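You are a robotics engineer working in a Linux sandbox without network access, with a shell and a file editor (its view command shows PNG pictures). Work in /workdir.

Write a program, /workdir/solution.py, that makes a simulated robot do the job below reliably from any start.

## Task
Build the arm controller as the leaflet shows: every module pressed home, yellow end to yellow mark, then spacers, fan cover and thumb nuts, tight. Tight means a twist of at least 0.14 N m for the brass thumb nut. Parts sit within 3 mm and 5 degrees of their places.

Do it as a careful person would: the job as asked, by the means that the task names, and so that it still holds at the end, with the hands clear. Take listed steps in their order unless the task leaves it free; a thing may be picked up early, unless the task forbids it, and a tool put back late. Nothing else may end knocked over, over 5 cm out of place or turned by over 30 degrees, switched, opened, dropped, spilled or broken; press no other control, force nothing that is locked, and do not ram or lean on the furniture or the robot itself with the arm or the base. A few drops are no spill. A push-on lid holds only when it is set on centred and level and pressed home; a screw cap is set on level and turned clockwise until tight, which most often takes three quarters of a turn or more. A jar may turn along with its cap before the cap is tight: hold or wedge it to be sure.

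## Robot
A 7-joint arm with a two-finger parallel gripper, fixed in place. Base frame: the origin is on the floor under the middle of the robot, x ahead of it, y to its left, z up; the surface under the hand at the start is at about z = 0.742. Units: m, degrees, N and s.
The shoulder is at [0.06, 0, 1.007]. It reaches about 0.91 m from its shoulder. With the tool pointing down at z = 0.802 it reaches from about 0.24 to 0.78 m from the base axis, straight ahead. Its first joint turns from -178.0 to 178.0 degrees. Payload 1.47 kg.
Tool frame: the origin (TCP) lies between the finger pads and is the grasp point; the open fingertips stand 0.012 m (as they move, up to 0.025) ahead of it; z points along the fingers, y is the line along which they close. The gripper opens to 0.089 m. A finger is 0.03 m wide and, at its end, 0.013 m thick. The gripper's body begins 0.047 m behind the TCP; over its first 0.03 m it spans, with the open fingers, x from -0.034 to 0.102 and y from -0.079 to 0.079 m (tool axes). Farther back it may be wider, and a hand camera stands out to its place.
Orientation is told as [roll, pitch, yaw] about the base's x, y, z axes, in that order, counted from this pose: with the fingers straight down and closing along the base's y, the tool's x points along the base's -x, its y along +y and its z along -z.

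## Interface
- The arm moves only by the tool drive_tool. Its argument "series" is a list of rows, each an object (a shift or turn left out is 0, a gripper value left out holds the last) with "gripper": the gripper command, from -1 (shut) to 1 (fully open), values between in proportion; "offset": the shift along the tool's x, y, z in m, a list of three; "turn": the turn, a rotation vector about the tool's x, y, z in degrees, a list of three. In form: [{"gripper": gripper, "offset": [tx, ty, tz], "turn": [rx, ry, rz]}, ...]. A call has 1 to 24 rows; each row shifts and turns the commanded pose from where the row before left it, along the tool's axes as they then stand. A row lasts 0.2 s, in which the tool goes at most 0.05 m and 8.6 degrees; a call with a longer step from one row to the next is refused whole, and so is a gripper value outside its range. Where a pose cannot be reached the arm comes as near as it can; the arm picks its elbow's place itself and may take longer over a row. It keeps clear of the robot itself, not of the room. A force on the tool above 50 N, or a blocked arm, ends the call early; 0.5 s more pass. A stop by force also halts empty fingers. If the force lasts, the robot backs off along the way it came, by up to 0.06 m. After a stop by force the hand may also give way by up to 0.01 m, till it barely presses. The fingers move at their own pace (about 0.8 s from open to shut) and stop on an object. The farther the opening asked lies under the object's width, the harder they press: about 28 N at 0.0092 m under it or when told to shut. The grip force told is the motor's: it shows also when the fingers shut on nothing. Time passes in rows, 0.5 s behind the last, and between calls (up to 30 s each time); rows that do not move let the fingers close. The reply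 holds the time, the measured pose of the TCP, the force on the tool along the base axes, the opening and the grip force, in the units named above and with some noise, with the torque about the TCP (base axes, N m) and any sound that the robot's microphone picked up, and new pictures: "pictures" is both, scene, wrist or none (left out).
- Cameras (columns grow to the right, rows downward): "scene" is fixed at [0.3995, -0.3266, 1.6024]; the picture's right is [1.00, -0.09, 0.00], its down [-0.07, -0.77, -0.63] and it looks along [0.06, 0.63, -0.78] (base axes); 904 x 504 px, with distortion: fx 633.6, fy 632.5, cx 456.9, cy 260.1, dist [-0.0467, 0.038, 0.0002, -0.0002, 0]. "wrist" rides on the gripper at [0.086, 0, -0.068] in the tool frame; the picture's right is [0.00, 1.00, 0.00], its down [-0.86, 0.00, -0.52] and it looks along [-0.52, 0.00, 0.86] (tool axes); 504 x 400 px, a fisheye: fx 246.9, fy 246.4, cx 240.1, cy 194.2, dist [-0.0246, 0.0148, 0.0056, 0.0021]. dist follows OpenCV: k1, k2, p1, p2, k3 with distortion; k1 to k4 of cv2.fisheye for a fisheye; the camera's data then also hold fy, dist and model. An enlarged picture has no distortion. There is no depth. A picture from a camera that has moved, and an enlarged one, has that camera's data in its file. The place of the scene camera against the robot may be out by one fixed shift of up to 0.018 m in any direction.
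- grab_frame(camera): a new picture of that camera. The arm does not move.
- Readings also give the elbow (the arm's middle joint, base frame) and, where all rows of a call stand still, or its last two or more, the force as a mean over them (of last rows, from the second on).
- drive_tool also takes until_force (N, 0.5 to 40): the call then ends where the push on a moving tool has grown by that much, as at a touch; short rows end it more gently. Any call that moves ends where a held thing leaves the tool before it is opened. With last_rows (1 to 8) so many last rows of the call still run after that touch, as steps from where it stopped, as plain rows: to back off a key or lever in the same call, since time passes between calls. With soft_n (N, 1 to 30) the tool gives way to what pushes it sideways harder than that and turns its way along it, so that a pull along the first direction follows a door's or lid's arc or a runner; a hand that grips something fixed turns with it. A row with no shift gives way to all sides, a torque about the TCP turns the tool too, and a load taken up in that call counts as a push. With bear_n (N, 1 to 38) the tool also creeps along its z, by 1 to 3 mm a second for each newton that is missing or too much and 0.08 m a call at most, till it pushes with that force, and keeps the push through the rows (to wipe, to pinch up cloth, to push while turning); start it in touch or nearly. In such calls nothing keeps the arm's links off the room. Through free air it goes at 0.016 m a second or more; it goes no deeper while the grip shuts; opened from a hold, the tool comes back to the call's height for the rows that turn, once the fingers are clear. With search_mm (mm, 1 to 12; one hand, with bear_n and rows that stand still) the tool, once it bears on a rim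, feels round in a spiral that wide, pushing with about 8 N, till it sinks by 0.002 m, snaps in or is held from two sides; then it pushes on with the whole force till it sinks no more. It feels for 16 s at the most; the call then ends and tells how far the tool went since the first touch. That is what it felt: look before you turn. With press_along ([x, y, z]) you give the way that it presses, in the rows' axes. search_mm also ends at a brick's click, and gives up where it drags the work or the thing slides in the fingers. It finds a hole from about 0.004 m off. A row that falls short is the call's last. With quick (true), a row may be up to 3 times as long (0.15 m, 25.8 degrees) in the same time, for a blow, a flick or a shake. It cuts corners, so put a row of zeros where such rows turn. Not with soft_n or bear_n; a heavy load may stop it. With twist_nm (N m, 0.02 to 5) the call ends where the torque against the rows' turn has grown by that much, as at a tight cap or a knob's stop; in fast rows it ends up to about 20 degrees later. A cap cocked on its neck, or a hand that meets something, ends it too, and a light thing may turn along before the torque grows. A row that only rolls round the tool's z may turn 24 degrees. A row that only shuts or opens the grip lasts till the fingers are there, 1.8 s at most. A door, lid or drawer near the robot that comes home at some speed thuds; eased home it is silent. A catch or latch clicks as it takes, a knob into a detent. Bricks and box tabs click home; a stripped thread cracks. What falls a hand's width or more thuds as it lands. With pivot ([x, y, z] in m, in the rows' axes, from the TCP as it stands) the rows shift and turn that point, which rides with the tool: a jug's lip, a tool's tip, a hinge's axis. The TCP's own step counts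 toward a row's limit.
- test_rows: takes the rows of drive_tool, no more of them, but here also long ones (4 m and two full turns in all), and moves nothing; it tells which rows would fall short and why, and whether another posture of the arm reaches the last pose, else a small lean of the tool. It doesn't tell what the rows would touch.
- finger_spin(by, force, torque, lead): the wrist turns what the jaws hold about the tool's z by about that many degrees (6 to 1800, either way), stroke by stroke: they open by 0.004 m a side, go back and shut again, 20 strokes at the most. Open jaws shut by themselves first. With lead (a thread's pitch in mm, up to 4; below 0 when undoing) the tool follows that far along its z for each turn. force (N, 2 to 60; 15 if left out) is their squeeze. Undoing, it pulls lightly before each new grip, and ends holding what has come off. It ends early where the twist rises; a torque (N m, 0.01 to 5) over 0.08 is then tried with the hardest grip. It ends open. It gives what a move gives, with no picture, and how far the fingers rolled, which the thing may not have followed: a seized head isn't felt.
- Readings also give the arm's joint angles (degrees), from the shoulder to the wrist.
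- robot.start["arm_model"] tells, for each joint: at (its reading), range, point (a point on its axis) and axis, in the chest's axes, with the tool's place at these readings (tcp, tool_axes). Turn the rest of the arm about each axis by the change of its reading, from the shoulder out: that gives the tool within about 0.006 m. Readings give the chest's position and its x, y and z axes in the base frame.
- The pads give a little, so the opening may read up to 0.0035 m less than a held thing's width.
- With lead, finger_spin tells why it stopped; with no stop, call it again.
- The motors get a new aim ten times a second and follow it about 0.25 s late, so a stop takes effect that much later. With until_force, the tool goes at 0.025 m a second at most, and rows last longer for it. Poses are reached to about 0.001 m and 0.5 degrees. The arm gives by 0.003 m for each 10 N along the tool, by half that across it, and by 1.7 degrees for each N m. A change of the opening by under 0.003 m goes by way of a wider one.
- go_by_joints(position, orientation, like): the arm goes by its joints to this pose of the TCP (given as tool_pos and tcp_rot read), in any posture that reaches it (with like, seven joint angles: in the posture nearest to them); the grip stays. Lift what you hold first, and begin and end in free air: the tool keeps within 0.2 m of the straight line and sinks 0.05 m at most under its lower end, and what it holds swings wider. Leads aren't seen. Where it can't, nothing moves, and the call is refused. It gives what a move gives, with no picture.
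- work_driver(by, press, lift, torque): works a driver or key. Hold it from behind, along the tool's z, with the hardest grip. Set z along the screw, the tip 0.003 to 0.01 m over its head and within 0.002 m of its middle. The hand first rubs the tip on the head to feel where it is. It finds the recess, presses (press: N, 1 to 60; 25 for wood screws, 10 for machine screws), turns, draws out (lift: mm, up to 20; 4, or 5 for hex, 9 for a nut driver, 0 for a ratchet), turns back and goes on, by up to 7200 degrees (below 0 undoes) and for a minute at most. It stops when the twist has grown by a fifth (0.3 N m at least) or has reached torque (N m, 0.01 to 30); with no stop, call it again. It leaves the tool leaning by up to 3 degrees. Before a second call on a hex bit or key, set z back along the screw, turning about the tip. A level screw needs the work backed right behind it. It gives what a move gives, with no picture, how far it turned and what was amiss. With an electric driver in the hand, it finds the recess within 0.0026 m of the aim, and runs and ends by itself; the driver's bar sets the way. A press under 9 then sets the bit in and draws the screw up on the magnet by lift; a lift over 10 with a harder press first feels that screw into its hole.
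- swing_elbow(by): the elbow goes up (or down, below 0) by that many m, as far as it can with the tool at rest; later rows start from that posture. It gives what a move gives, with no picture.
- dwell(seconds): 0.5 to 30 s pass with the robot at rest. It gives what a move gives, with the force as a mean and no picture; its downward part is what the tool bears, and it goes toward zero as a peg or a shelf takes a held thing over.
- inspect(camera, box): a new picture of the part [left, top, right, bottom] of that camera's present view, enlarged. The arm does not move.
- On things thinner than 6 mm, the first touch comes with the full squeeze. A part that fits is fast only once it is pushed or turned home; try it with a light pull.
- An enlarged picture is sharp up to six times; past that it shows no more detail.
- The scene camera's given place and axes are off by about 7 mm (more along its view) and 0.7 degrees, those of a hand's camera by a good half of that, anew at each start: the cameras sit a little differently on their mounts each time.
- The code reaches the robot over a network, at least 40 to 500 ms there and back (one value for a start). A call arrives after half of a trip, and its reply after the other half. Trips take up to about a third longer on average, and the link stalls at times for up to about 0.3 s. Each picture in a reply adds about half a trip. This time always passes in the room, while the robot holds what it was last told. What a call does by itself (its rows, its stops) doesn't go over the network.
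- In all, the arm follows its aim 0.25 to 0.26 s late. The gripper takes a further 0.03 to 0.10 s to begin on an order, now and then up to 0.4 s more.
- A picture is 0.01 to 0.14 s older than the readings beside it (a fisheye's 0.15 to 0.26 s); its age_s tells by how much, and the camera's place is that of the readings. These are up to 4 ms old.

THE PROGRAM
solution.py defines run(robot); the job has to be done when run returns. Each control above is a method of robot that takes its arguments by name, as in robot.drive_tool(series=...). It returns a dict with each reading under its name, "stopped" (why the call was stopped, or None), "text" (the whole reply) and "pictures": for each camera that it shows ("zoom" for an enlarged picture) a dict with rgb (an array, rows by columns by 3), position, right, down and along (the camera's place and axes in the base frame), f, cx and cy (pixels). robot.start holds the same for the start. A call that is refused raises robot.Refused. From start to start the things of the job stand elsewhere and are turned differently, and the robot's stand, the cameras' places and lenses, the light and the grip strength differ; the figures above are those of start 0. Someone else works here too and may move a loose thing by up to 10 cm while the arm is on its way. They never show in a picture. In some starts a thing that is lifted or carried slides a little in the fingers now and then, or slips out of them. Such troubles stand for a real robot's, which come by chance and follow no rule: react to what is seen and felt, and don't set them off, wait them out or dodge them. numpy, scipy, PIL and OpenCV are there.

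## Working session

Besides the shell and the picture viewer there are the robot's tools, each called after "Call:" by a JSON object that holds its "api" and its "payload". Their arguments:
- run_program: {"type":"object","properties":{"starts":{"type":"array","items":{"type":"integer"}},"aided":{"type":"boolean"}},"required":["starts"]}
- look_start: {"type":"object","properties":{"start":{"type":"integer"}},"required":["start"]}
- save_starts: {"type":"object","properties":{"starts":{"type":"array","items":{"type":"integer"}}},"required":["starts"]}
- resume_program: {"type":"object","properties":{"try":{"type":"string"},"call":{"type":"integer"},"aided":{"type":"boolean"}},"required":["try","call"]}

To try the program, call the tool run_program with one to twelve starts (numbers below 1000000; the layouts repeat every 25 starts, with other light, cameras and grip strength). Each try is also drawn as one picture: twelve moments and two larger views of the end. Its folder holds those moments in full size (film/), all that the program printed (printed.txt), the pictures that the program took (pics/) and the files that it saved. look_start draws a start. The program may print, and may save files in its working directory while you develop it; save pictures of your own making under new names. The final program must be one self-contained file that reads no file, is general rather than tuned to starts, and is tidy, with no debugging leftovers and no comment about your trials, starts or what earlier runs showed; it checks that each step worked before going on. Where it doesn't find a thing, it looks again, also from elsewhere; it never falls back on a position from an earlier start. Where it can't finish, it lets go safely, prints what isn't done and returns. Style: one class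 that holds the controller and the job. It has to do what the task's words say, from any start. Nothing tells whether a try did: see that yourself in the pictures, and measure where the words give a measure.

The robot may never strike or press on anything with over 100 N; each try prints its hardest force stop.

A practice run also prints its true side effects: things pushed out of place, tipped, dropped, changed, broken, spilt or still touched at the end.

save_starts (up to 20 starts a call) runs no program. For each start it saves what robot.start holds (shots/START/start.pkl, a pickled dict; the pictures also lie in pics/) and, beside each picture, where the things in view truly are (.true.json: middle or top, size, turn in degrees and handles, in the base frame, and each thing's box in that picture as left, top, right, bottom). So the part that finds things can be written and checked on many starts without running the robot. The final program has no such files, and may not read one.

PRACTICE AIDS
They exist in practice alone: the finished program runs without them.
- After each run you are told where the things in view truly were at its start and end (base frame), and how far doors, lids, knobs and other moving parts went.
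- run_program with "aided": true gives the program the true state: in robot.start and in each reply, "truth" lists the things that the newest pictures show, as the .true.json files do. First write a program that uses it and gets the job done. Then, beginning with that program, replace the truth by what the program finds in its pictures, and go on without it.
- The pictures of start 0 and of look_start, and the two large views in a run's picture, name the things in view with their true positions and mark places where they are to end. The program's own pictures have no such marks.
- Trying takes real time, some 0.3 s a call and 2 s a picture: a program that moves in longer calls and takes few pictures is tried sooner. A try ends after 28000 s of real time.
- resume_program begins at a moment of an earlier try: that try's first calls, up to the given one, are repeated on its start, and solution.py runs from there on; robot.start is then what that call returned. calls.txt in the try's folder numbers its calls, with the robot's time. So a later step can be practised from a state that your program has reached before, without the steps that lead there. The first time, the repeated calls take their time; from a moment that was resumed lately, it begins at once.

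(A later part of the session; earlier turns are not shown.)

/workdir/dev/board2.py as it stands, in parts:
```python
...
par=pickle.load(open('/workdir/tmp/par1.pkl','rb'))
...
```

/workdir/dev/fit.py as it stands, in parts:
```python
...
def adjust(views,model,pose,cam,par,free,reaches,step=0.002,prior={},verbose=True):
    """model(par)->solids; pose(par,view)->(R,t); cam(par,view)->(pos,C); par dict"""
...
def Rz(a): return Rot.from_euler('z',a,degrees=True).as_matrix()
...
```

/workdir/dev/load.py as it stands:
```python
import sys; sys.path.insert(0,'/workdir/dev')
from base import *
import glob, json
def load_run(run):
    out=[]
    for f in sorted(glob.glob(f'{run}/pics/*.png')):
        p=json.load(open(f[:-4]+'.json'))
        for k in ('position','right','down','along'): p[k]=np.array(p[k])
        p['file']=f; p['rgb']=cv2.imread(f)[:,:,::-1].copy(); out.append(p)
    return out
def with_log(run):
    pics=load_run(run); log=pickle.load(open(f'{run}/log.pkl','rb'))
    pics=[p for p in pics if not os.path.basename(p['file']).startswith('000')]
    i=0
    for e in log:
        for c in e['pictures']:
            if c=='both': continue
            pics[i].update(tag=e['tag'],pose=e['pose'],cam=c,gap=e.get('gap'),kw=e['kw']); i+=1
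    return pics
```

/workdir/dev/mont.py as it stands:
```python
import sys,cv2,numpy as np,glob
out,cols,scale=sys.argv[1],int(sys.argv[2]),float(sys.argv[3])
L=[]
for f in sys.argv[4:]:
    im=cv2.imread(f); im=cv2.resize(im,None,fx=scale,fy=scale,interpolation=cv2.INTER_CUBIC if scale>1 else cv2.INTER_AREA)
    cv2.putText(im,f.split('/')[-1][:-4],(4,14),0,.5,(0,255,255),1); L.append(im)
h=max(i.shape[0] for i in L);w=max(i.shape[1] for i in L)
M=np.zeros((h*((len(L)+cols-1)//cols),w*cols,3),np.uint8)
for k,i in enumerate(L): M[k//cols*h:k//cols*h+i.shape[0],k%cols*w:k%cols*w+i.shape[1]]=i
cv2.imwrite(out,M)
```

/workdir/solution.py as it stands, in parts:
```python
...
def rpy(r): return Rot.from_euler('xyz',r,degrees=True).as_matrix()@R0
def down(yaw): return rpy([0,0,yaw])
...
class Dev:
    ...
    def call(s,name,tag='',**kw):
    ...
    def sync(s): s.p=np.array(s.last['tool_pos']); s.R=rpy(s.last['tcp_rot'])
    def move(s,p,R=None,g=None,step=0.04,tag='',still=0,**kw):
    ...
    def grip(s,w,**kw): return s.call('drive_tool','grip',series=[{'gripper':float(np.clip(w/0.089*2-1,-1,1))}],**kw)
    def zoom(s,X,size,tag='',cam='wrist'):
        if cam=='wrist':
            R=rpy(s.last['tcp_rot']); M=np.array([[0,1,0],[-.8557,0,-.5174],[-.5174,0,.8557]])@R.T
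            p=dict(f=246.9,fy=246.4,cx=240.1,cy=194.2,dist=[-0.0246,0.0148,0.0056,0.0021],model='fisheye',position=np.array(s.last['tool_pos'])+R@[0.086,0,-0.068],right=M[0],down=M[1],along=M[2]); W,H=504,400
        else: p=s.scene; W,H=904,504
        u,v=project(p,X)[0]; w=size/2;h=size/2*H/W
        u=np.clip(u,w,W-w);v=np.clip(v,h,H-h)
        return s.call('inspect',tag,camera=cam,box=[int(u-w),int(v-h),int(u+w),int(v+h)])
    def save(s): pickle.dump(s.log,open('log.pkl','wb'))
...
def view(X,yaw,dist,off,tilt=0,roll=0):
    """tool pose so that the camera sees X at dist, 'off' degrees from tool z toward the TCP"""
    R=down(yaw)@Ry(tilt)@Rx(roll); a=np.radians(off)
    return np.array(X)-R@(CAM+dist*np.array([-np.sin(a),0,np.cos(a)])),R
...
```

View /workdir/tmp/a.png

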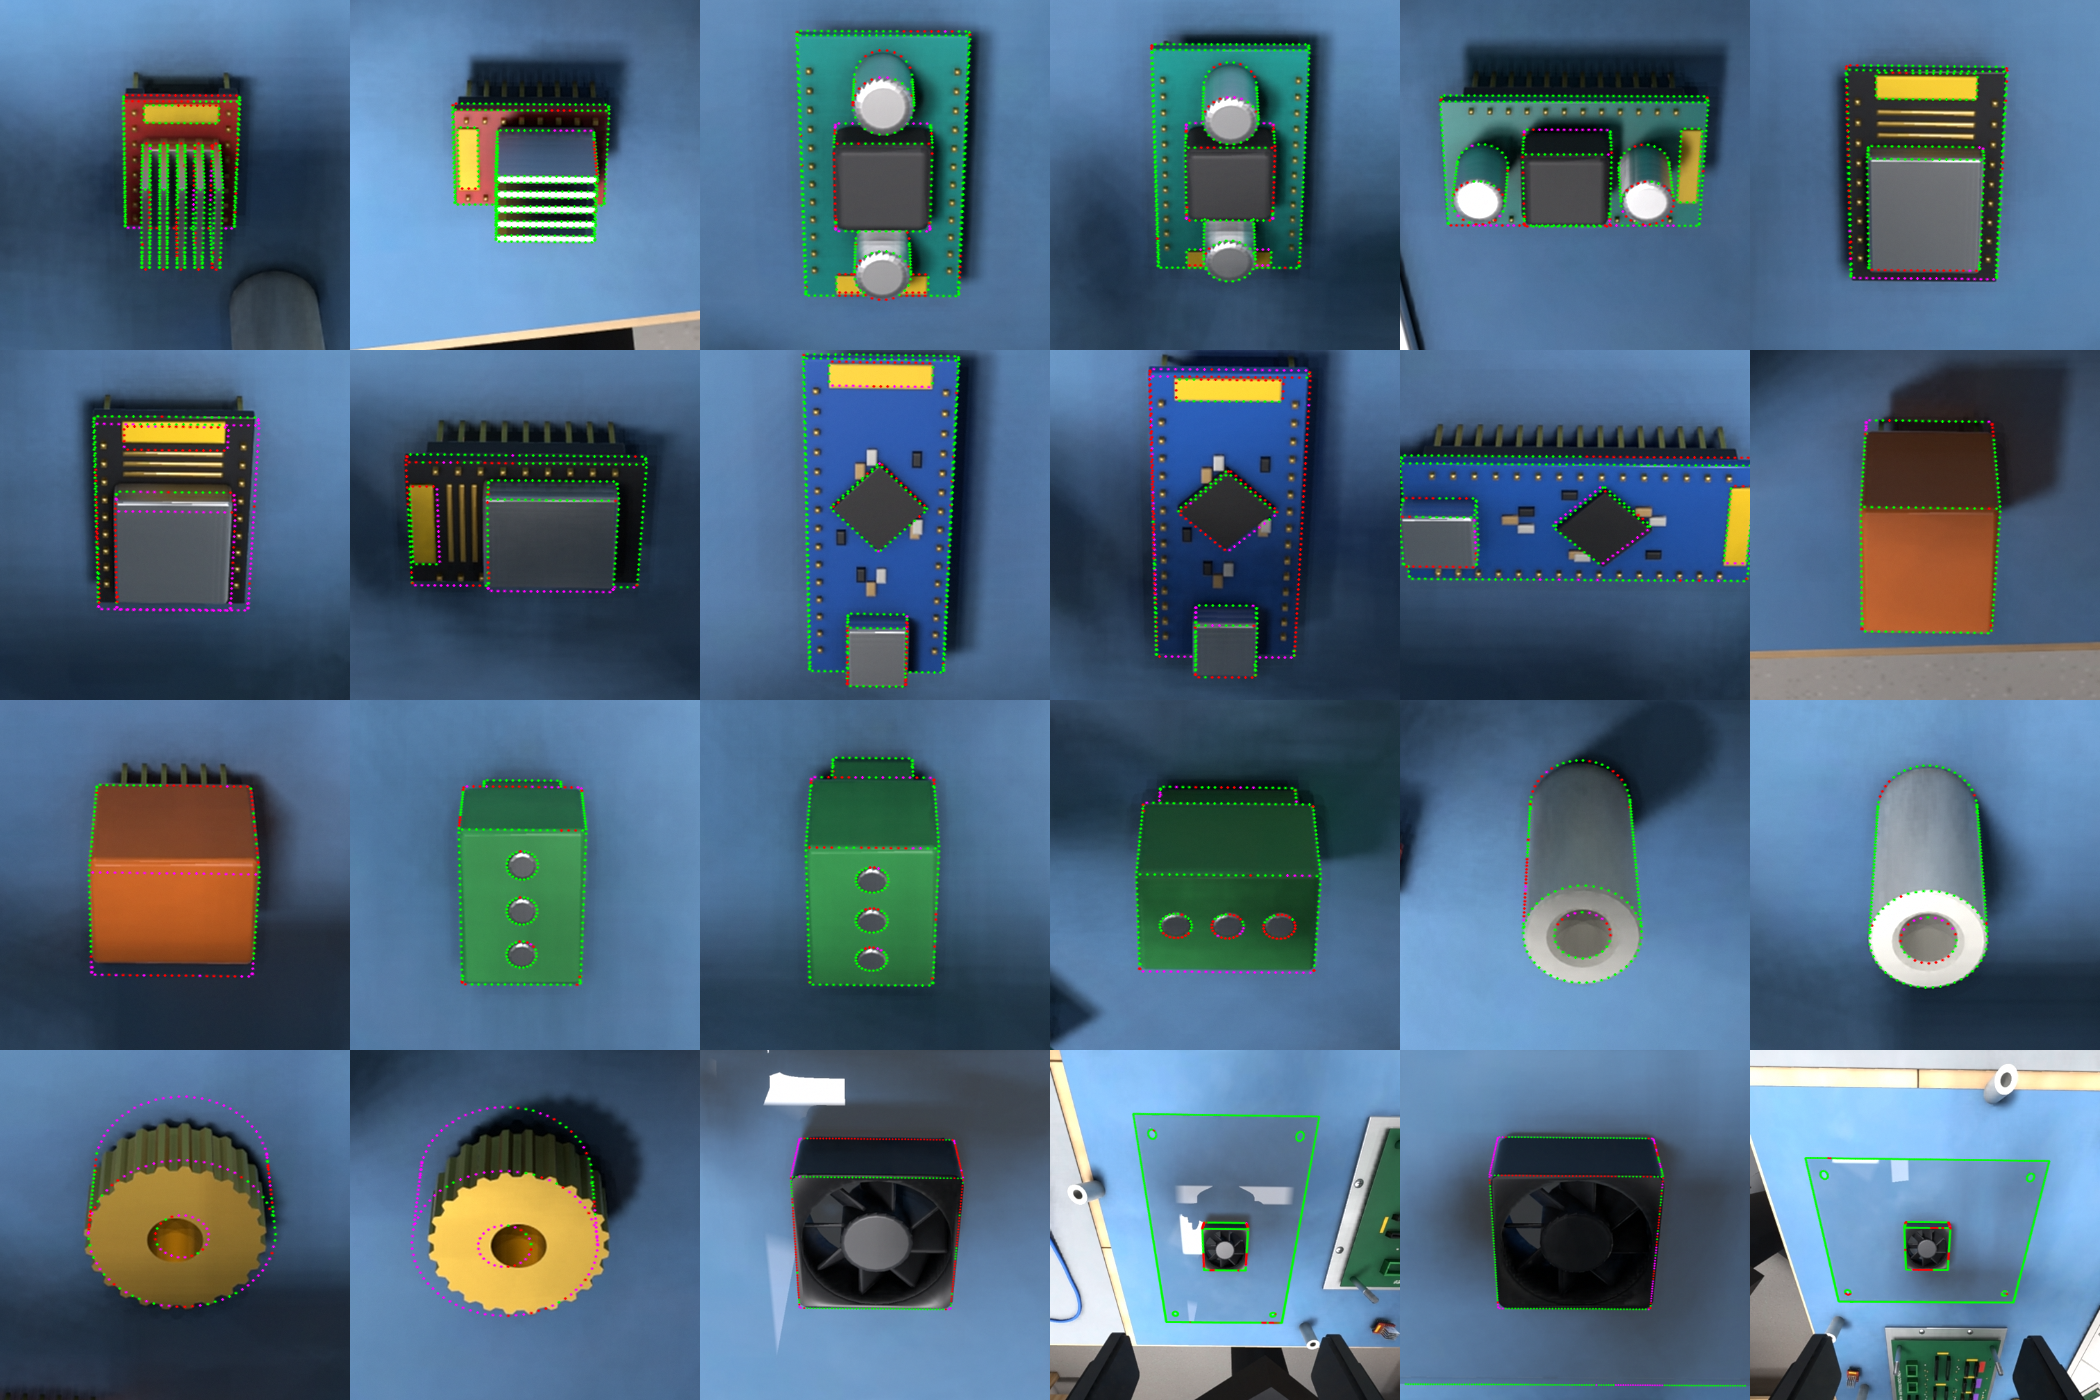

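```bash
cd /workdir && cat > dev/e3.py <<'EOF'
import sys; sys.path.insert(0,'/workdir/dev')
from fit import *
def run(robot):
    d=Dev(robot); d.scene=robot.start['pictures']['scene']
    B=np.array([0.44385,0.2887,0.7526]); RB=Rz(-44.95)
    def precise(p,R,tag=''):
        d.move(p,R,tag=tag,still=1)
        for k in range(3):
            e=np.array(p)-d.last['tool_pos']; a=Rot.from_matrix(R@rpy(d.last['tcp_rot']).T)
            if np.linalg.norm(e)<0.00025: break
            d.move(d.p+e,a.as_matrix()@d.R,tag='fix',still=1)
        d.p=np.array(p);d.R=R
    try:
        p,R=view(B,-45,.22,20); d.move(p+[0,0,.06],R); d.move(p,R,tag='settle')
        for k in range(5): d.zoom(B,100,'settle')
        d.call('dwell',seconds=0.5)
        for dx in (.0003,.0003,.0003,.0003,-.0003,-.0003,-.0003,-.0003): d.move(d.p+[dx,0,0],tag='small')
        for dx in (.0003,.0003,.0003,-.0003,-.0003,-.0003): d.move(d.p+[0,dx,0],tag='small')
        for dx in (.0003,.0003,.0003,-.0003,-.0003,-.0003): d.move(d.p+[0,0,dx],tag='small')
        X=np.array([0.33463,0.2198,0.742]); R=down(-54); X=X+Rz(-54)@[0.002,0,0]
        d.move(X+[0,0,.08],R,g=0.028/0.089*2-1)
        precise(X+[0,0,0.025+0.0112],R,'grasp')
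        d.zoom(X+[0,0,.012],100,'pre')
        d.call('drive_tool','close',series=[{'gripper':-1}])
        d.zoom(X+[0,0,.012],100,'closed')
        d.move(d.p+[0,0,0.07],still=1); d.zoom(d.p-[0,0,.024],100,'held')
        S=B+RB@[-.051+.002,.036,0.008]; R=down(-44.95); h=0.025+0.0112
        d.move(np.r_[S[:2],d.p[2]],R)
        precise(S+[0,0,h+0.003],R,'hover'); d.zoom(S+[0,0,.008],100,'hover')
        for k in range(16):
            r=d.move(d.p-[0,0,0.001],tag='down',still=2)
            if r['wrist_force'][2]>25: break
        d.zoom(S+[0,0,.004],100,'in')
        d.move(d.p+[0,0,0.004],tag='pull',still=2);d.move(d.p+[0,0,0.002],tag='pull',still=2);d.move(d.p+[0,0,0.002],tag='pull',still=2)
        d.grip(0.022); d.move(d.p+[0,0,0.05]); d.call('grab_frame',camera='wrist')
    finally: d.save()
EOF
cp dev/e3.py solution.py
```

```text
(no output)
```

Call:
{"api": "run_program", "payload": {"starts": [1], "aided": true}}

```text
start 1: the program ran to its end; ended at 61 s after 67 calls; force stops 0; side effects: none; picture: runs/006_start1/film.png
truly, at the start (base frame, m): white cover spacer middle [0.366, 0.202, 0.758], turned -129.0 degrees; white cover spacer middle [0.311, 0.595, 0.758], turned -64.0 degrees; white cover spacer middle [0.266, 0.281, 0.758], turned 71.0 degrees; white cover spacer middle [0.224, 0.54, 0.758], turned -11.0 degrees; clear fan cover middle [0.271, 0.426, 0.753], turned 45.0 degrees; red driver module middle [0.334, 0.22, 0.753], turned -54.0 degrees; purple driver module middle [0.73, 0.145, 0.753], turned 133.0 degrees; purple driver module middle [0.663, 0.08, 0.753], turned -160.0 degrees; red driver module middle [0.473, 0.099, 0.753], turned 104.0 degrees; blue processor stick middle [0.699, 0.22,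 0.749], turned -65.0 degrees; black radio module middle [0.627, 0.175, 0.749], turned 19.0 degrees; teal power module middle [0.562, 0.205, 0.752], turned 127.0 degrees; orange relay middle [0.525, 0.021, 0.753], turned 42.0 degrees; orange relay middle [0.608, 0.304, 0.753], turned 22.0 degrees; green terminal plug middle [0.839, 0.291, 0.752], turned -52.0 degrees; green terminal plug middle [0.605, 0.232, 0.752], turned 177.0 degrees
truly, at the end (base frame, m): white cover spacer middle [0.366, 0.202, 0.758], turned -129.0 degrees; white cover spacer middle [0.311, 0.595, 0.758], turned -64.0 degrees; white cover spacer middle [0.266, 0.281, 0.758], turned 71.0 degrees; white cover spacer middle [0.224, 0.54, 0.758], turned -11.0 degrees; clear fan cover middle [0.271, 0.426, 0.753], turned 45.0 degrees; red driver module middle [0.433, 0.35, 0.766], turned -45.0 degrees; purple driver module middle [0.73, 0.145, 0.753], turned 133.0 degrees; purple driver module middle [0.663, 0.08, 0.753], turned -160.0 degrees; red driver module middle [0.473, 0.099, 0.753], turned 104.0 degrees; blue processor stick middle [0.699, 0.22, 0.749], turned -65.0 degrees; black radio module middle [0.627, 0.175, 0.749], turned 19.0 degrees; teal power module middle [0.562, 0.205, 0.752], turned 127.0 degrees; orange relay middle [0.525, 0.021, 0.753], turned 42.0 degrees; orange relay middle [0.608, 0.304, 0.753], turned 22.0 degrees; green terminal plug middle [0.839, 0.291, 0.752], turned -52.0 degrees; green terminal plug middle [0.605, 0.232, 0.752], turned 177.0 degrees
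, -120.0]"]
      err mm [ 0.5 -0.2  5.1] deg [-0.28  0.14 -0.15]
59 drive_tool down t 53.7 [0.4351, 0.3485, 0.7908] [-0.2, -0.2, -45.2] F [-2.5, -5.8, 12.4] M [-0.1, 0.12, 0.03] gap 0.0102 27.7 q [48.3, 23.0, -5.6, 118.4, 3.2, 38.9, -94.1] None real 1.4
      ['mean force: [-2.93, -5.25, 12.35]', "joints allow a turn about the tool's z of: [310.0, -120.0]"]
      err mm [ 0.5 -0.3  6. ] deg [-0.28  0.   -0.25]
60 drive_tool down t 54.9 [0.4351, 0.3485, 0.7908] [-0.1, -0.2, -45.2] F [-3.8, -6.0, 14.8] M [-0.15, 0.16, 0.02] gap 0.0102 28.0 q [48.3, 23.0, -5.5, 118.4, 3.2, 38.9, -94.1] None real 1.5
      ['mean force: [-3.54, -5.56, 14.19]', "joints allow a turn about the tool's z of: [310.0, -120.0]"]
      err mm [ 0.5 -0.3  7. ] deg [-0.21 -0.07 -0.25]
61 inspect in 4.74 times; it has an f, cx and cy of its own real 1.3
62 drive_tool pull t 56.3 [0.435, 0.3485, 0.7908] [-0.1, -0.2, -45.2] F [-1.0, -2.9, 6.8] M [-0.04, 0.09, 0.03] gap 0.0102 28.4 q [48.3, 23.0, -5.5, 118.4, 3.1, 38.9, -94.0] None real 1.4
      ['mean force: [-1.24, -2.77, 6.43]', "joints allow a turn about the tool's z of: [310.0, -120.0]"]
      err mm [ 0.4 -0.3  3. ] deg [-0.21 -0.07 -0.25]
63 drive_tool pull t 57.5 [0.435, 0.3485, 0.7908] [-0.1, -0.2, -45.2] F [-0.7, -2.0, 4.7] M [-0.02, 0.06, -0.01] gap 0.0102 28.1 q [48.3, 22.9, -5.5, 118.5, 3.1, 38.8, -94.0] None real 1.2
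      ['mean force: [0.02, -2.37, 4.2]', "joints allow a turn about the tool's z of: [310.0, -120.0]"]
      err mm [ 0.4 -0.3  1. ] deg [-0.21 -0.07 -0.25]
64 drive_tool pull t 58.8 [0.435, 0.3486, 0.7909] [-0.2, -0.3, -45.2] F [0.8, -1.8, -2.1] M [-0.08, -0.01, -0.05] gap 0.0102 27.9 q [48.3, 23.0, -5.5, 118.4, 3.0, 39.0, -93.9] None real 2.6
      ['mean force: [0.57, -1.59, -0.54]', "joints allow a turn about the tool's z of: [310.0, -120.0]"]
      err mm [ 0.4 -0.2 -0.9] deg [-0.35 -0.07 -0.25]
65 drive_tool grip t 59.8 [0.4351, 0.3496, 0.7921] [0.1, 0.1, -45.1] F [-0.8, -0.4, -0.5] M [0.0, -0.02, 0.01] gap 0.0224 0.0 q [48.0, 22.8, -5.3, 118.5, 3.4, 38.7, -94.3] None real 0.9
      ['mean force: [-0.04, -0.62, -0.23]', "joints allow a turn about the tool's z of: [310.0, -120.0]"]
66 drive_tool  t 60.8 [0.4349, 0.348, 0.8414] [0.1, 0.1, -45.2] F [0.0, 0.1, 0.2] M [-0.02, 0.02, -0.02] gap 0.0224 0.1 q [47.7, 17.1, -5.2, 117.3, 2.3, 45.6, -93.6] None real 0.8
      ["joints allow a turn about the tool's z of: [300.0, -90.0]"]
      err mm [ 0.3 -0.8 -0.4] deg [ 0.14 -0.   -0.25]
67 grab_frame  taken real 1.5
```

```bash
cd /workdir && cat > dev/pr.sh <<'EOF'
#!/bin/bash
# compact view of a printed.txt
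sed -E 's/, "joints allow[^"]*"//; s/\["joints allow[^"]*"\]//; s/"joints allow[^"]*", //; s/ q \[[^]]*\]//; s/ None real [0-9.]+//; s/drive_tool //; s/the commanded pose now lies.*//' "$1" | grep -v '^\s*$' | awk '/^ /{sub(/^ +/," ");printf "%s",$0;next}{printf "\n%s",$0}' | cut -c1-${2:-250}
EOF
chmod +x dev/pr.sh; dev/pr.sh runs/006_start1/printed.txt | head -60; python3 - <<'EOF'
import sys; sys.path.insert(0,'/workdir/dev')
from fit import *
import board2
P=with_log('/workdir/runs/006_start1'); par=pickle.load(open('/workdir/tmp/par2.pkl','rb'))
for p in P[:5]:
    q=adjust([p],board2.model,board2.pose,cam_fixed,par,['X','Y','Z','yaw'],[12,8,3,2,2],verbose=False); print(p['position'],p['age_s'],np.round([q[k]-par[k] for k in ('X','Y','Z','yaw')],2))
import subprocess
subprocess.run(['python3','/workdir/dev/mont.py','/workdir/tmp/a.png','3','1']+[p['file'] for p in P[5:]])
EOF
```

```text
1  t 1.8 [0.4533, 0.2809, 0.9526] [0.0, 0.0, -44.9] F [-0.4, 0.3, -0.3] M [0.01, 0.01, -0.01] gap 0.0891 0.1 err mm [1.6 0.1 0.9] deg [0.  0.  0.1]
2 settle t 2.8 [0.4534, 0.2807, 0.893] [0.0, -0.1, -44.8] F [0.0, 0.4, -0.4] M [-0.01, 0.01, 0.01] gap 0.0891 0.1 err mm [ 1.7 -0.1  1.3] deg [-0.07 -0.07  0.2 ]
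3 inspect settle 4.71 times; it has an f, cx and cy of its own real 1.4
4 inspect settle 4.71 times; it has an f, cx and cy of its own real 1.0
5 inspect settle 4.71 times; it has an f, cx and cy of its own real 1.0
6 inspect settle 4.71 times; it has an f, cx and cy of its own real 1.0
7 inspect settle 4.71 times; it has an f, cx and cy of its own real 0.9
8 dwell  t 4.7 [0.4526, 0.2809, 0.8919] [0.0, -0.1, -44.8] F [0.3, 0.4, -0.2] M [-0.02, 0.01, 0.03] gap 0.0891 0.1 ['mean force: [0.09, -0.29, -0.27]']
9 small t 5.5 [0.4526, 0.2809, 0.892] [0.0, -0.1, -44.8] F [-0.6, 0.2, 0.7] M [-0.02, 0.0, 0.02] gap 0.0891 0.0 err mm [0.6 0.1 0.3] deg [-0.07 -0.07  0.2 ]
10 small t 6.3 [0.4536, 0.2808, 0.8918] [0.0, -0.1, -44.8] F [0.3, 1.3, 0.4] M [0.01, 0.0, -0.01] gap 0.0891 0.0 err mm [ 1.3 -0.   0.1] deg [-0.07 -0.07  0.2 ]
11 small t 7.1 [0.4535, 0.2809, 0.8918] [0.0, -0.1, -44.8] F [-0.5, -0.4, -0.3] M [-0.03, 0.01, 0.0] gap 0.0891 0.1 err mm [0.9 0.1 0.1] deg [-0.07 -0.07  0.2 ]
12 small t 7.9 [0.4535, 0.2809, 0.8918] [0.0, -0.1, -44.8] F [0.2, 0.6, 1.1] M [0.01, -0.02, 0.01] gap 0.0891 0.0 err mm [0.6 0.1 0.1] deg [-0.07 -0.07  0.2 ]
13 small t 8.8 [0.4535, 0.2809, 0.8918] [0.0, -0.1, -44.8] F [0.0, 0.4, -0.1] M [-0.02, 0.02, -0.02] gap 0.0891 0.1 err mm [0.9 0.1 0.1] deg [-0.07 -0.07  0.2 ]
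14 small t 9.6 [0.4535, 0.2809, 0.8918] [0.0, -0.1, -44.8] F [0.1, 0.0, -0.6] M [0.02, 0.0, 0.02] gap 0.0891 0.0 err mm [1.2 0.1 0.1] deg [-0.07 -0.07  0.2 ]
15 small t 10.4 [0.4522, 0.2808, 0.8919] [0.0, -0.1, -44.8] F [0.3, 0.3, 0.4] M [0.01, 0.03, -0.04] gap 0.0891 0.1 err mm [ 0.2 -0.   0.2] deg [-0.07 -0.07  0.2 ]
16 small t 11.2 [0.4523, 0.2808, 0.892] [0.0, -0.1, -44.8] F [0.6, 0.2, 0.3] M [-0.03, 0.01, 0.01] gap 0.0891 0.0 err mm [ 0.6 -0.   0.3] deg [-0.07 -0.07  0.2 ]
17 small t 12.0 [0.4521, 0.282, 0.8918] [0.0, -0.1, -44.8] F [-0.5, 0.8, 0.2] M [-0.04, 0.01, -0.01] gap 0.0891 0.1 err mm [0.4 0.9 0.1] deg [-0.07 -0.07  0.2 ]
18 small t 12.8 [0.4522, 0.2819, 0.8918] [0.0, -0.1, -44.8] F [0.0, -0.4, 0.1] M [0.0, 0.02, -0.01] gap 0.0891 0.0 err mm [0.5 0.5 0.1] deg [-0.07 -0.07  0.2 ]
19 small t 13.6 [0.4522, 0.2819, 0.8918] [0.0, -0.1, -44.8] F [-0.7, 0.7, 0.2] M [0.0, 0.05, -0.03] gap 0.0891 0.0 err mm [0.5 0.2 0.1] deg [-0.07 -0.07  0.2 ]
20 small t 14.4 [0.4522, 0.2819, 0.8918] [0.0, -0.1, -44.8] F [0.1, -0.8, 0.6] M [-0.02, -0.01, 0.01] gap 0.0891 0.0 err mm [0.5 0.5 0.1] deg [-0.07 -0.07  0.2 ]
21 small t 15.2 [0.4522, 0.2819, 0.8918] [0.0, -0.1, -44.8] F [0.2, -0.2, 0.4] M [0.0, -0.01, 0.04] gap 0.0891 0.1 err mm [0.5 0.8 0.1] deg [-0.07 -0.07  0.2 ]
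22 small t 16.1 [0.4522, 0.2819, 0.8918] [0.0, -0.1, -44.8] F [-0.1, 0.2, 0.1] M [-0.02, 0.02, 0.01] gap 0.0891 0.0 err mm [0.5 1.1 0.1] deg [-0.07 -0.07  0.2 ]
23 small t 16.9 [0.4525, 0.2806, 0.8928] [0.0, -0.1, -44.8] F [-1.2, 0.2, 0.3] M [0.02, -0.02, -0.02] gap 0.0891 0.1 err mm [ 0.8 -0.2  0.8] deg [-0.07 -0.07  0.2 ]
24 small t 17.7 [0.4524, 0.2807, 0.8928] [0.0, -0.1, -44.8] F [-0.3, 0.0, -0.4] M [-0.01, -0.02, -0.01] gap 0.0891 0.1 err mm [ 0.7 -0.1  0.5] deg [-0.07 -0.07  0.2 ]
25 small t 18.5 [0.4524, 0.2807, 0.8928] [0.0, -0.1, -44.8] F [-0.9, -1.1, 0.2] M [0.0, -0.01, -0.01] gap 0.0891 0.1 err mm [ 0.7 -0.1  0.2] deg [-0.07 -0.07  0.2 ]
26 small t 19.3 [0.4524, 0.2807, 0.8928] [0.0, -0.1, -44.8] F [0.0, -0.1, -0.3] M [-0.04, -0.02, 0.02] gap 0.0891 0.1 err mm [ 0.7 -0.1  0.5] deg [-0.07 -0.07  0.2 ]
27 small t 20.1 [0.4524, 0.2807, 0.8928] [0.0, -0.1, -44.8] F [-0.5, 0.1, 0.4] M [-0.06, 0.01, -0.02] gap 0.0891 0.0 err mm [ 0.7 -0.1  0.8] deg [-0.07 -0.07  0.2 ]
28 small t 20.9 [0.4514, 0.2805, 0.8916] [0.0, -0.1, -44.8] F [0.0, -0.5, -0.2] M [-0.04, 0.02, -0.01] gap 0.0891 0.1 err mm [-0.3 -0.3 -0.1] deg [-0.07 -0.07  0.2 ]
29  t 22.4 [0.3357, 0.2181, 0.8221] [0.1, -0.2, -54.0] F [0.9, 0.2, 0.3] M [-0.02, -0.03, 0.01] gap 0.0282 0.0 err mm [-0.1 -0.1  0.1] deg [-0.1 -0.2  0. ]
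30 grasp t 23.6 [0.3367, 0.2187, 0.7776] [-0.1, -0.1, -54.0] F [-0.1, 0.1, -0.3] M [0.0, 0.0, -0.02] gap 0.0282 0.1 err mm [ 0.9  0.5 -0.6] deg [-0.14  0.02 -0.  ]
31 fix t 24.6 [0.3357, 0.2183, 0.7788] [0.0, -0.1, -54.0] F [0.4, 0.1, 1.2] M [0.0, 0.01, 0.02] gap 0.0282 0.1 err mm [0.8 0.6 0. ] deg [-0.22 -0.04 -0.  ]
32 fix t 25.6 [0.3356, 0.218, 0.7786] [0.2, 0.3, -54.0] F [0.0, 0.7, -0.6] M [-0.01, -0.01, -0.04] gap 0.0282 0.1 err mm [0.6 0.5 0.4] deg [ 0.14 -0.02 -0.  ]
33 fix t 26.6 [0.3358, 0.2174, 0.7787] [0.0, -0.1, -54.0] F [1.0, -0.3, 1.0] M [0.0, -0.03, -0.03] gap 0.0282 0.0 err mm [ 0.6 -0.3  0.9] deg [ 0.06 -0.08 -0.  ]
34 inspect pre 4.73 times; it has an f, cx and cy of its own real 1.2
35 close t 27.9 [0.3358, 0.2172, 0.7776] [0.0, -0.1, -54.0] F [0.4, 0.6, 0.8] M [-0.01, 0.0, 0.01] gap 0.0102 28.4 ['mean force: [-0.09, -0.18, -0.07]']
36 inspect closed 4.72 times; it has an f, cx and cy of its own real 1.6
37  t 29.3 [0.3352, 0.2169, 0.8478] [0.0, -0.1, -54.0] F [-0.4, -0.1, 0.5] M [0.03, -0.01, -0.04] gap 0.0102 28.1 err mm [-0.6 -1.3 -0.4] deg [-0.08 -0.06  0.  ]
38 inspect held 4.72 times; it has an f, cx and cy of its own real 1.2
39  t 31.1 [0.434, 0.3485, 0.8469] [-0.1, 0.1, -45.1] F [-0.6, 0.0, -0.6] M [-0.02, 0.01, -0.04] gap 0.0102 27.9 err mm [-0.6 -0.3 -1.3] deg [ 0.    0.14 -0.15]
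40 hover t 32.3 [0.4341, 0.3477, 0.7991] [-0.1, -0.2, -45.1] F [-0.3, 0.7, -0.5] M [0.0, 0.02, -0.01] gap 0.0102 28.1 err mm [-0.5 -1.1 -0.7] deg [-0.21 -0.07 -0.15]
41 fix t 33.3 [0.4345, 0.3491, 0.8001] [0.2, 0.2, -44.6] F [-0.7, 0.2, -0.3] M [-0.02, -0.02, 0.02] gap 0.0102 28.3 err mm [-0.6 -0.8 -0.4] deg [ 0.07 -0.07  0.2 ]
42 fix t 34.3 [0.4349, 0.3486, 0.8002] [-0.1, -0.2, -45.1] F [-0.4, 0.4, 0.2] M [0.02, 0.01, 0.0] gap 0.0102 28.2 err mm [-0.3 -1.  -0. ] deg [-0.14 -0.14  0.05]
43 fix t 35.3 [0.4348, 0.3487, 0.8001] [-0.1, -0.2, -45.1] F [-0.4, -0.7, -0.1] M [-0.01, -0.01, -0.01] gap 0.0102 28.0 err mm [-0.1 -1.1  0.3] deg [-0.35 -0.21 -0.1 ]
44 inspect hover 4.77 times; it has an f, cx and cy of its own real 1.3
45 down t 36.7 [0.4348, 0.3487, 0.7987] [-0.1, -0.2, -45.1] F [-0.4, 0.4, -0.6] M [0.02, -0.02, -0.01] gap 0.0102 27.5 ['mean force: [0.25, 0.03, -0.04]'] err mm [ 0.2 -0.1 -0.1] deg [-0.21 -0.07 -0.15]
46 down t 37.9 [0.4344, 0.3495, 0.7977] [-0.2, -0.2, -45.1] F [-0.2, -1.3, 0.5] M [-0.03, 0.05, 0.02] gap 0.0102 27.3 ['mean force: [-0.43, -1.39, 0.61]'] err mm [-0.2  0.7 -0.1] deg [-0.28  0.   -0.15]
47 down t 39.1 [0.4342, 0.3493, 0.7973] [-0.1, -0.2, -45.1] F [-1.5, -0.2, 1.2] M [0.01, 0.01, -0.03] gap 0.0102 27.9 ['mean force: [-0.74, -1.15, 0.71]'] err mm [-0.4  0.5  0.5] deg [-0.21 -0.07 -0.15]
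48 down t 40.4 [0.4344, 0.3493, 0.7965] [-0.1, -0.2, -45.1] F [-1.0, -1.5, 3.0] M [0.0, 0.06, 0.01] gap 0.0102 27.7 ['mean force: [-0.98, -0.62, 2.76]'] err mm [-0.2  0.5  0.7] deg [-0.21 -0.07 -0.15]
49 down t 41.6 [0.4345, 0.3492, 0.7963] [-0.1, -0.1, -45.1] F [-0.4, -2.0, 2.9] M [0.0, 0.06, -0.01] gap 0.0102 27.6 ['mean force: [-1.09, -1.48, 4.1]'] err mm [-0.1  0.4  1.5] deg [-0.14  0.   -0.15]
50 down t 42.8 [0.4347, 0.3488, 0.7961] [-0.1, -0.1, -45.1] F [-2.1, -2.1, 6.5] M [-0.07, 0.07, 0.01] gap 0.0102 27.5 ['mean force: [-1.52, -1.75, 5.61]'] err mm [0.1 0.  2.3] deg [-0.14  0.   -0.15]
51 down t 44.0 [0.4349, 0.3486, 0.7957] [-0.2, -0.1, -45.1] F [-1.8, -2.2, 5.5] M [-0.07, 0.12, -0.02] gap 0.0102 28.0 ['mean force: [-1.85, -1.85, 5.55]'] err mm [ 0.3 -0.2  2.9] deg [-0.21  0.07 -0.15]
52 down t 45.2 [0.4352, 0.3484, 0.7944] [-0.2, -0.2, -45.1] F [-1.9, -2.6, 6.3] M [-0.05, 0.08, 0.02] gap 0.0102 28.3 ['mean force: [-1.63, -2.19, 6.37]'] err mm [ 0.6 -0.4  2.6] deg [-0.28  0.   -0.15]
53 down t 46.4 [0.4351, 0.3487, 0.7937] [-0.3, -0.2, -45.1] F [-2.5, -3.4, 7.7] M [-0.14, 0.09, 0.0] gap 0.0102 27.9 ['mean force: [-2.51, -3.28, 7.67]'] err mm [ 0.5 -0.1  2.9] deg [-0.35  0.07 -0.15]
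54 down t 47.6 [0.435, 0.3486, 0.7936] [-0.1, -0.3, -45.2] F [-1.8, -4.4, 7.9] M [-0.11, 0.08, -0.02] gap 0.0102 28.2 ['mean force: [-1.69, -3.79, 8.14]'] err mm [ 0.4 -0.2  3.8] deg [-0.28 -0.14 -0.25]
55 down t 48.8 [0.4351, 0.3486, 0.791] [-0.3, -0.2, -45.1] F [-1.9, -3.1, 5.9] M [-0.07, 0.1, -0.01] gap 0.0102 27.8 ['mean force: [-2.15, -3.28, 6.39]', 'heard: snap'] err mm [ 0.5 -0.2  2.2] deg [-0.35  0.07 -0.15]
56 down t 50.0 [0.435, 0.3485, 0.791] [-0.1, -0.2, -45.2] F [-0.5, -2.4, 6.6] M [-0.08, 0.04, 0.03] gap 0.0102 28.2 ['mean force: [-0.94, -2.93, 6.54]'] err mm [ 0.4 -0.3  3.2] deg [-0.21 -0.07 -0.25]
57 down t 51.3 [0.435, 0.3485, 0.7909] [-0.1, -0.2, -45.2] F [-2.2, -2.4, 8.4] M [-0.06, 0.04, 0.01] gap 0.0102 27.7 ['mean force: [-1.72, -3.55, 8.7]'] err mm [ 0.4 -0.3  4.1] deg [-0.21 -0.07 -0.25]
58 down t 52.5 [0.4351, 0.3486, 0.7909] [-0.3, -0.1, -45.1] F [-3.4, -5.3, 11.3] M [-0.08, 0.14, 0.01] gap 0.0102 27.8 ['mean force: [-4.17, -4.98, 10.96]'] err mm [ 0.5 -0.2  5.1] deg [-0.28  0.14 -0.15]
59 down t 53.7 [0.4351, 0.3485, 0.7908] [-0.2, -0.2, -45.2] F [-2.5, -5.8, 12.4] M [-0.1, 0.12, 0.03] gap 0.0102 27.7 ['mean force: [-2.93, -5.25, 12.35]'] err mm [ 0.5 -0.3  6. ] deg [-0.28  0.   -0.25]
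[0.3912 0.3424 0.9594] 0.208 [ 0.04 -0.33 -0.1  -0.06]
[0.3907 0.3424 0.959 ] 0.212 [-0.34 -0.19 -0.62 -0.05]
[0.3905 0.3425 0.9591] 0.229 [-0.31 -0.03 -0.09 -0.06]
[0.3905 0.3425 0.9592] 0.213 [ 0.2  -0.03  0.44 -0.06]
[0.3905 0.3425 0.9593] 0.206 [ 0.25 -0.12  0.43 -0.06]
```

View /workdir/tmp/a.png

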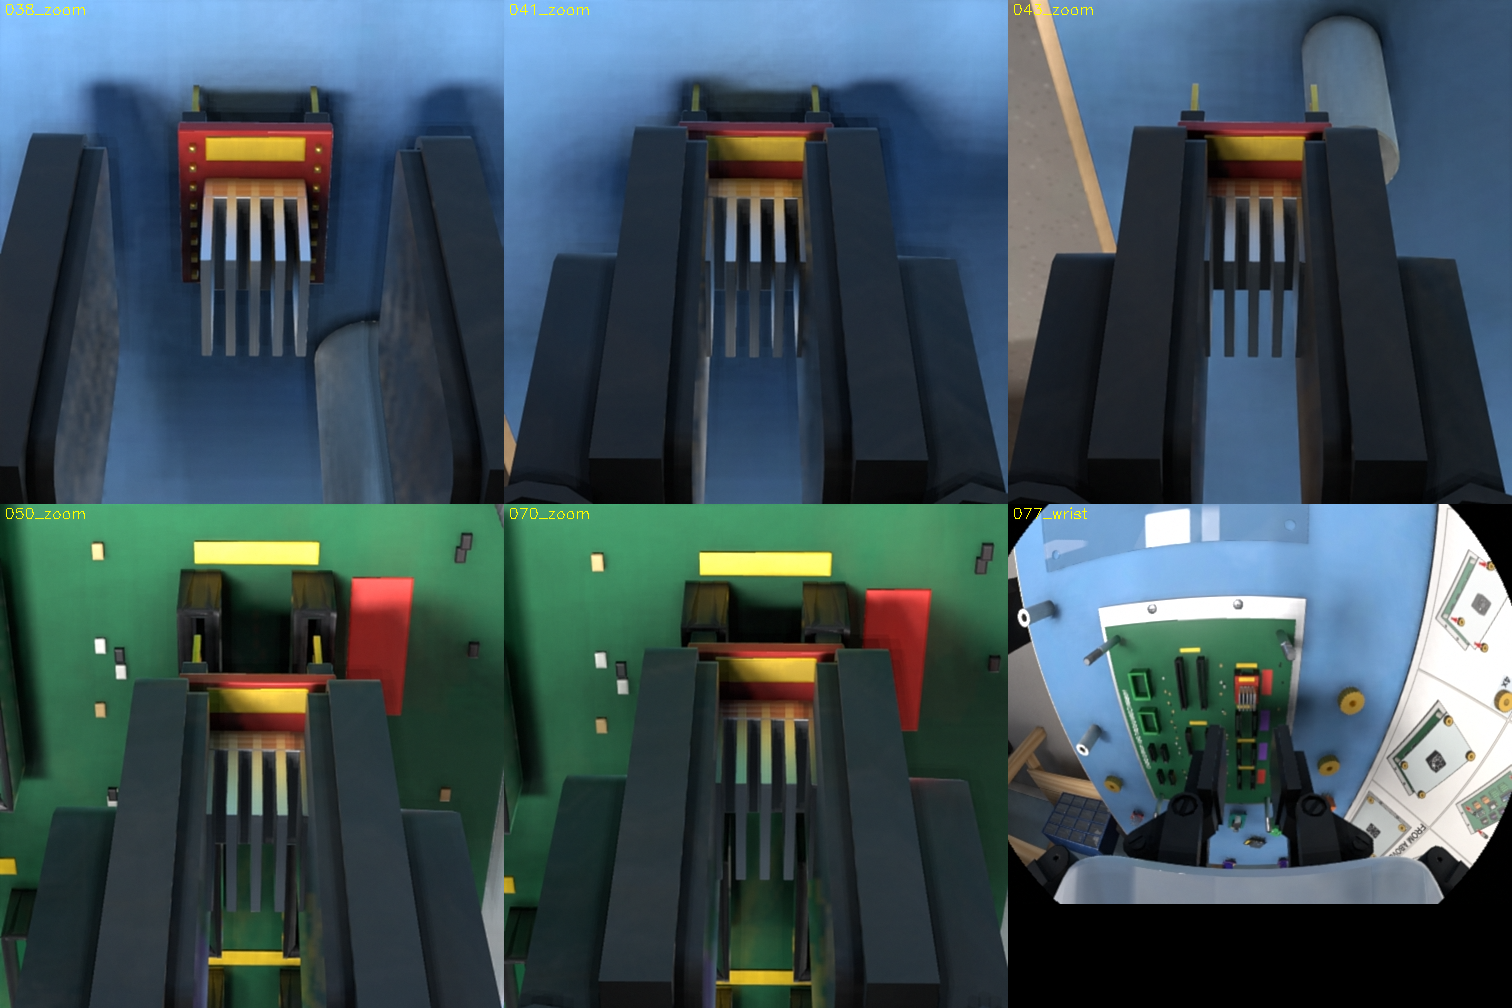

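```bash
cd /workdir && cat > dev/e4.py <<'EOF'
import sys; sys.path.insert(0,'/workdir/dev')
from fit import *
def tip(gap): return 0.0253-(0.055-np.sqrt(.055**2-(gap/2-.0085)**2))
def wrap(a): return (a+180)%360-180
B=np.array([0.44385,0.2887,0.7526]); BY=-44.95; RB=Rz(BY)
def run(robot):
    d=Dev(robot); d.scene=robot.start['pictures']['scene']
    T=robot.start['truth']
    def precise(p,R,tag=''):
        d.move(p,R,tag=tag,still=2)
        e=np.array(p)-d.last['tool_pos']
        if np.linalg.norm(e)>0.0006: d.move(d.p+e*0.7,tag='fix',still=2)
    def now(x):
        r=d.call('grab_frame',camera='wrist')
        c=[y for y in r['truth'] if y['name']==x['name']]
        return min(c,key=lambda y:np.linalg.norm(np.array(y['centre'])-x['centre']))
    try:
        jobs=[(5,(-51,36),.0104,.0112,.002,(0,0),'plain'),(6,(-17,36),.0104,.0112,.002,(0,1.5),'plain'),(7,(17,36),.0104,.0112,.002,(2,0),'plain'),(8,(51,36),.0104,.0112,.002,(-1.5,-2),'search'),
              (11,(55,-3),.0205,.007,0,(0,0),'search'),(10,(3,-3),.019,.007,0,(0,0),'search'),(9,(-52,-3),.018,.007,0,(0,0),'search'),(12,(18,-43),.0155,.009,0,(0,0),'search'),(13,(52,-43),.0155,.009,0,(1.5,1.5),'search'),(15,(-52,-43),.015,.010,0,(0,1.5),'search')]
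        for i,uv,w,h,dx,off,mode in jobs:
            x=T[i]; print('=====',x['name'],off,mode)
            yaw=(x['yaw']+150)%180-150; flip=abs(wrap(yaw-x['yaw']))>90
            R=down(yaw); d.move(np.r_[d.p[:2],max(.85,d.p[2])]); d.move(np.r_[x['centre'][:2],.85],R,g=(w+.016)/0.089*2-1)
            x=now(x); X=np.r_[x['centre'][:2],.742]+Rz(x['yaw'])@[dx,0,0]; R=down(x['yaw']+180*flip)
            d.move(X+[0,0,.085],R)
            precise(X+[0,0,tip(w)+h],R,'grasp'); d.call('drive_tool','close',series=[{'gripper':-1}]); hz=d.last['tool_pos'][2]-.742
            d.move(d.p+[0,0,0.07])
            S=B+RB@[uv[0]/1e3+dx+off[0]/1e3,uv[1]/1e3+off[1]/1e3,0.008]; R=down(BY-180*flip)
            mid=down((yaw+BY-180*flip)/2)
            d.move((d.p+np.r_[S[:2],d.p[2]])/2,mid); d.move(np.r_[S[:2],d.p[2]],R)
            precise(S+[0,0,hz+0.003],R,'hover'); d.zoom(S+[0,0,.008],100,'hover'); print('   rim z',S[2]+hz)
            if mode=='plain':
                r=d.move(d.p-[0,0,.022],tag='push',until_force=20,step=.002)
            else:
                r=d.call('drive_tool','search',series=[{}]*3,bear_n=20,search_mm=3); d.sync()
            print('   depth',round((S[2]+hz-r['tool_pos'][2])*1e3,1))
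            if (S[2]+hz-r['tool_pos'][2])<.004:
                d.zoom(S+[0,0,.008],100,'stuck')
                r=d.call('drive_tool','search',series=[{}]*3,bear_n=20,search_mm=3); d.sync();print('   depth',round((S[2]+hz-r['tool_pos'][2])*1e3,1))
            d.zoom(S+[0,0,.004],100,'in')
            d.move(np.array(d.last['tool_pos'])+[0,0,0.0005],tag='unload')
            d.grip(w+.006); d.move(d.p+[0,0,0.06]); 
        d.call('grab_frame',camera='wrist')
    finally: d.save()
EOF
cp dev/e4.py solution.py
```

```text
(no output)
```

Call:
{"api": "run_program", "payload": {"starts": [1], "aided": true}}

```text
start 1: the program ran to its end; ended at 334 s after 188 calls; force stops 1, the hardest at 54 N; side effects: none; picture: runs/007_start1/film.png
truly, at the start (base frame, m): white cover spacer middle [0.366, 0.202, 0.758], turned -129.0 degrees; white cover spacer middle [0.311, 0.595, 0.758], turned -64.0 degrees; white cover spacer middle [0.266, 0.281, 0.758], turned 71.0 degrees; white cover spacer middle [0.224, 0.54, 0.758], turned -11.0 degrees; clear fan cover middle [0.271, 0.426, 0.753], turned 45.0 degrees; red driver module middle [0.334, 0.22, 0.753], turned -54.0 degrees; purple driver module middle [0.73, 0.145, 0.753], turned 133.0 degrees; purple driver module middle [0.663, 0.08, 0.753], turned -160.0 degrees; red driver module middle [0.473, 0.099, 0.753], turned 104.0 degrees; blue processor stick middle [0.699, 0.22, 0.749], turned -65.0 degrees; black radio module middle [0.627, 0.175, 0.749], turned 19.0 degrees; teal power module middle [0.562, 0.205, 0.752], turned 127.0 degrees; orange relay middle [0.525, 0.021, 0.753], turned 42.0 degrees; orange relay middle [0.608, 0.304, 0.753], turned 22.0 degrees; green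 terminal plug middle [0.839, 0.291, 0.752], turned -52.0 degrees; green terminal plug middle [0.605, 0.232, 0.752], turned 177.0 degrees
truly, at the end (base frame, m): white cover spacer middle [0.366, 0.202, 0.758], turned -129.0 degrees; white cover spacer middle [0.311, 0.595, 0.758], turned -64.0 degrees; white cover spacer middle [0.266, 0.281, 0.758], turned 71.0 degrees; white cover spacer middle [0.224, 0.54, 0.758], turned -11.0 degrees; clear fan cover middle [0.271, 0.426, 0.753], turned 45.0 degrees; red driver module middle [0.434, 0.35, 0.767], turned -45.0 degrees; purple driver module middle [0.459, 0.328, 0.767], turned -45.0 degrees; purple driver module middle [0.532, 0.162, 0.753], turned 149.0 degrees; red driver module middle [0.473, 0.099, 0.753], turned 104.0 degrees; blue processor stick middle [0.699, 0.22, 0.749], turned -65.0 degrees; black radio module middle [0.516, 0.192, 0.751], turned 46.0 degrees; teal power module middle [0.481, 0.247, 0.766], turned -44.0 degrees; orange relay middle [0.525, 0.021, 0.753], turned 42.0 degrees; orange relay middle [0.608, 0.304, 0.753], turned 22.0 degrees; green terminal plug middle [0.839, 0.291, 0.752], turned -52.0 degrees; green terminal plug middle [0.605, 0.232, 0.752], turned 177.0 degrees
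 -0.01, 0.04] gap 0.0 22.8 q [-43.8, 92.4, -94.4, 61.9, 93.1, 92.3, 175.4] None real 0.9
      ['mean force: [0.09, -0.04, -0.32]', "joints allow a turn about the tool's z of: [0.0, -350.0]", 'stops so far: 1, the hardest at 54 N']
      err mm [-185.1 -961.   -35.7] deg [  1.18   0.75 123.94]
181 drive_tool fix t 317.1 [0.0606, -0.7206, 0.7718] [-1.2, -0.6, -100.8] F [-1.1, 0.2, -1.1] M [-0.05, -0.07, -0.03] gap 0.0 22.5 q [-72.1, 89.2, -90.7, 32.9, 89.0, 90.3, 175.8] None real 1.4
      ['out of reach, approached as far as the arm can: row 4 (row 4: joint 7 at its end (1 is at the shoulder); short by 0.008 m and 0.0 degrees)', "joints allow a turn about the tool's z of: [0.0, -350.0]", 'stops so far: 1, the hardest at 54 N']
      err mm [ -446.7 -1689.3   -52.3] deg [  1.19   1.14 124.14]
182 inspect hover 3.25 times; it has an f, cx and cy of its own real 1.3
   rim z 0.7961
183 drive_tool search t 329.8 [0.06, -0.7197, 0.7074] [-1.2, -0.6, -100.8] F [-0.3, -1.0, 0.0] M [0.01, 0.03, 0.01] gap 0.0 23.2 q [-73.2, 94.2, -87.4, 31.2, 88.8, 84.3, 176.5] None real 10.4
      ['mean force: [0.02, 0.0, -0.02]', 'out of reach, approached as far as the arm can: row 3 (row 3: joint 7 at its end (1 is at the shoulder); short by 0.0 m and 0.0 degrees)', "joints allow a turn about the tool's z of: [0.0, -360.0]", 'stops so far: 1, the hardest at 54 N']
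   depth 88.7
184 inspect in 3.26 times; it has an f, cx and cy of its own real 1.8
185 drive_tool unload t 331.0 [0.0599, -0.7197, 0.7074] [-1.2, -0.6, -100.8] F [0.4, -0.3, 0.0] M [-0.02, 0.03, 0.02] gap 0.0 22.9 q [-73.2, 94.2, -87.4, 31.2, 88.8, 84.3, 176.5] None real 0.7
      ["joints allow a turn about the tool's z of: [0.0, -360.0]", 'stops so far: 1, the hardest at 54 N']
      err mm [-0.1  0.  -0.5] deg [0. 0. 0.]
186 drive_tool grip t 332.3 [0.0603, -0.7196, 0.7086] [-1.0, -1.1, -100.8] F [0.1, 0.8, 0.5] M [0.01, 0.0, 0.02] gap 0.0206 0.0 q [-71.1, 94.1, -87.2, 34.6, 89.1, 83.8, 175.0] None real 0.9
      ['mean force: [-0.08, 0.11, 0.08]', "joints allow a turn about the tool's z of: [0.0, -360.0]", 'stops so far: 1, the hardest at 54 N']
187 drive_tool  t 334.1 [0.0573, -0.7214, 0.7691] [-1.2, -0.6, -100.8] F [0.8, -0.3, -0.9] M [-0.02, 0.02, -0.05] gap 0.0206 0.1 q [-72.8, 88.4, -87.0, 32.3, 85.5, 89.0, 175.8] None real 0.9
      ["joints allow a turn about the tool's z of: [0.0, -350.0]", 'stops so far: 1, the hardest at 54 N']
      err mm [-2.7 -1.7  1.2] deg [0. 0. 0.]
188 grab_frame  taken real 1.3
```

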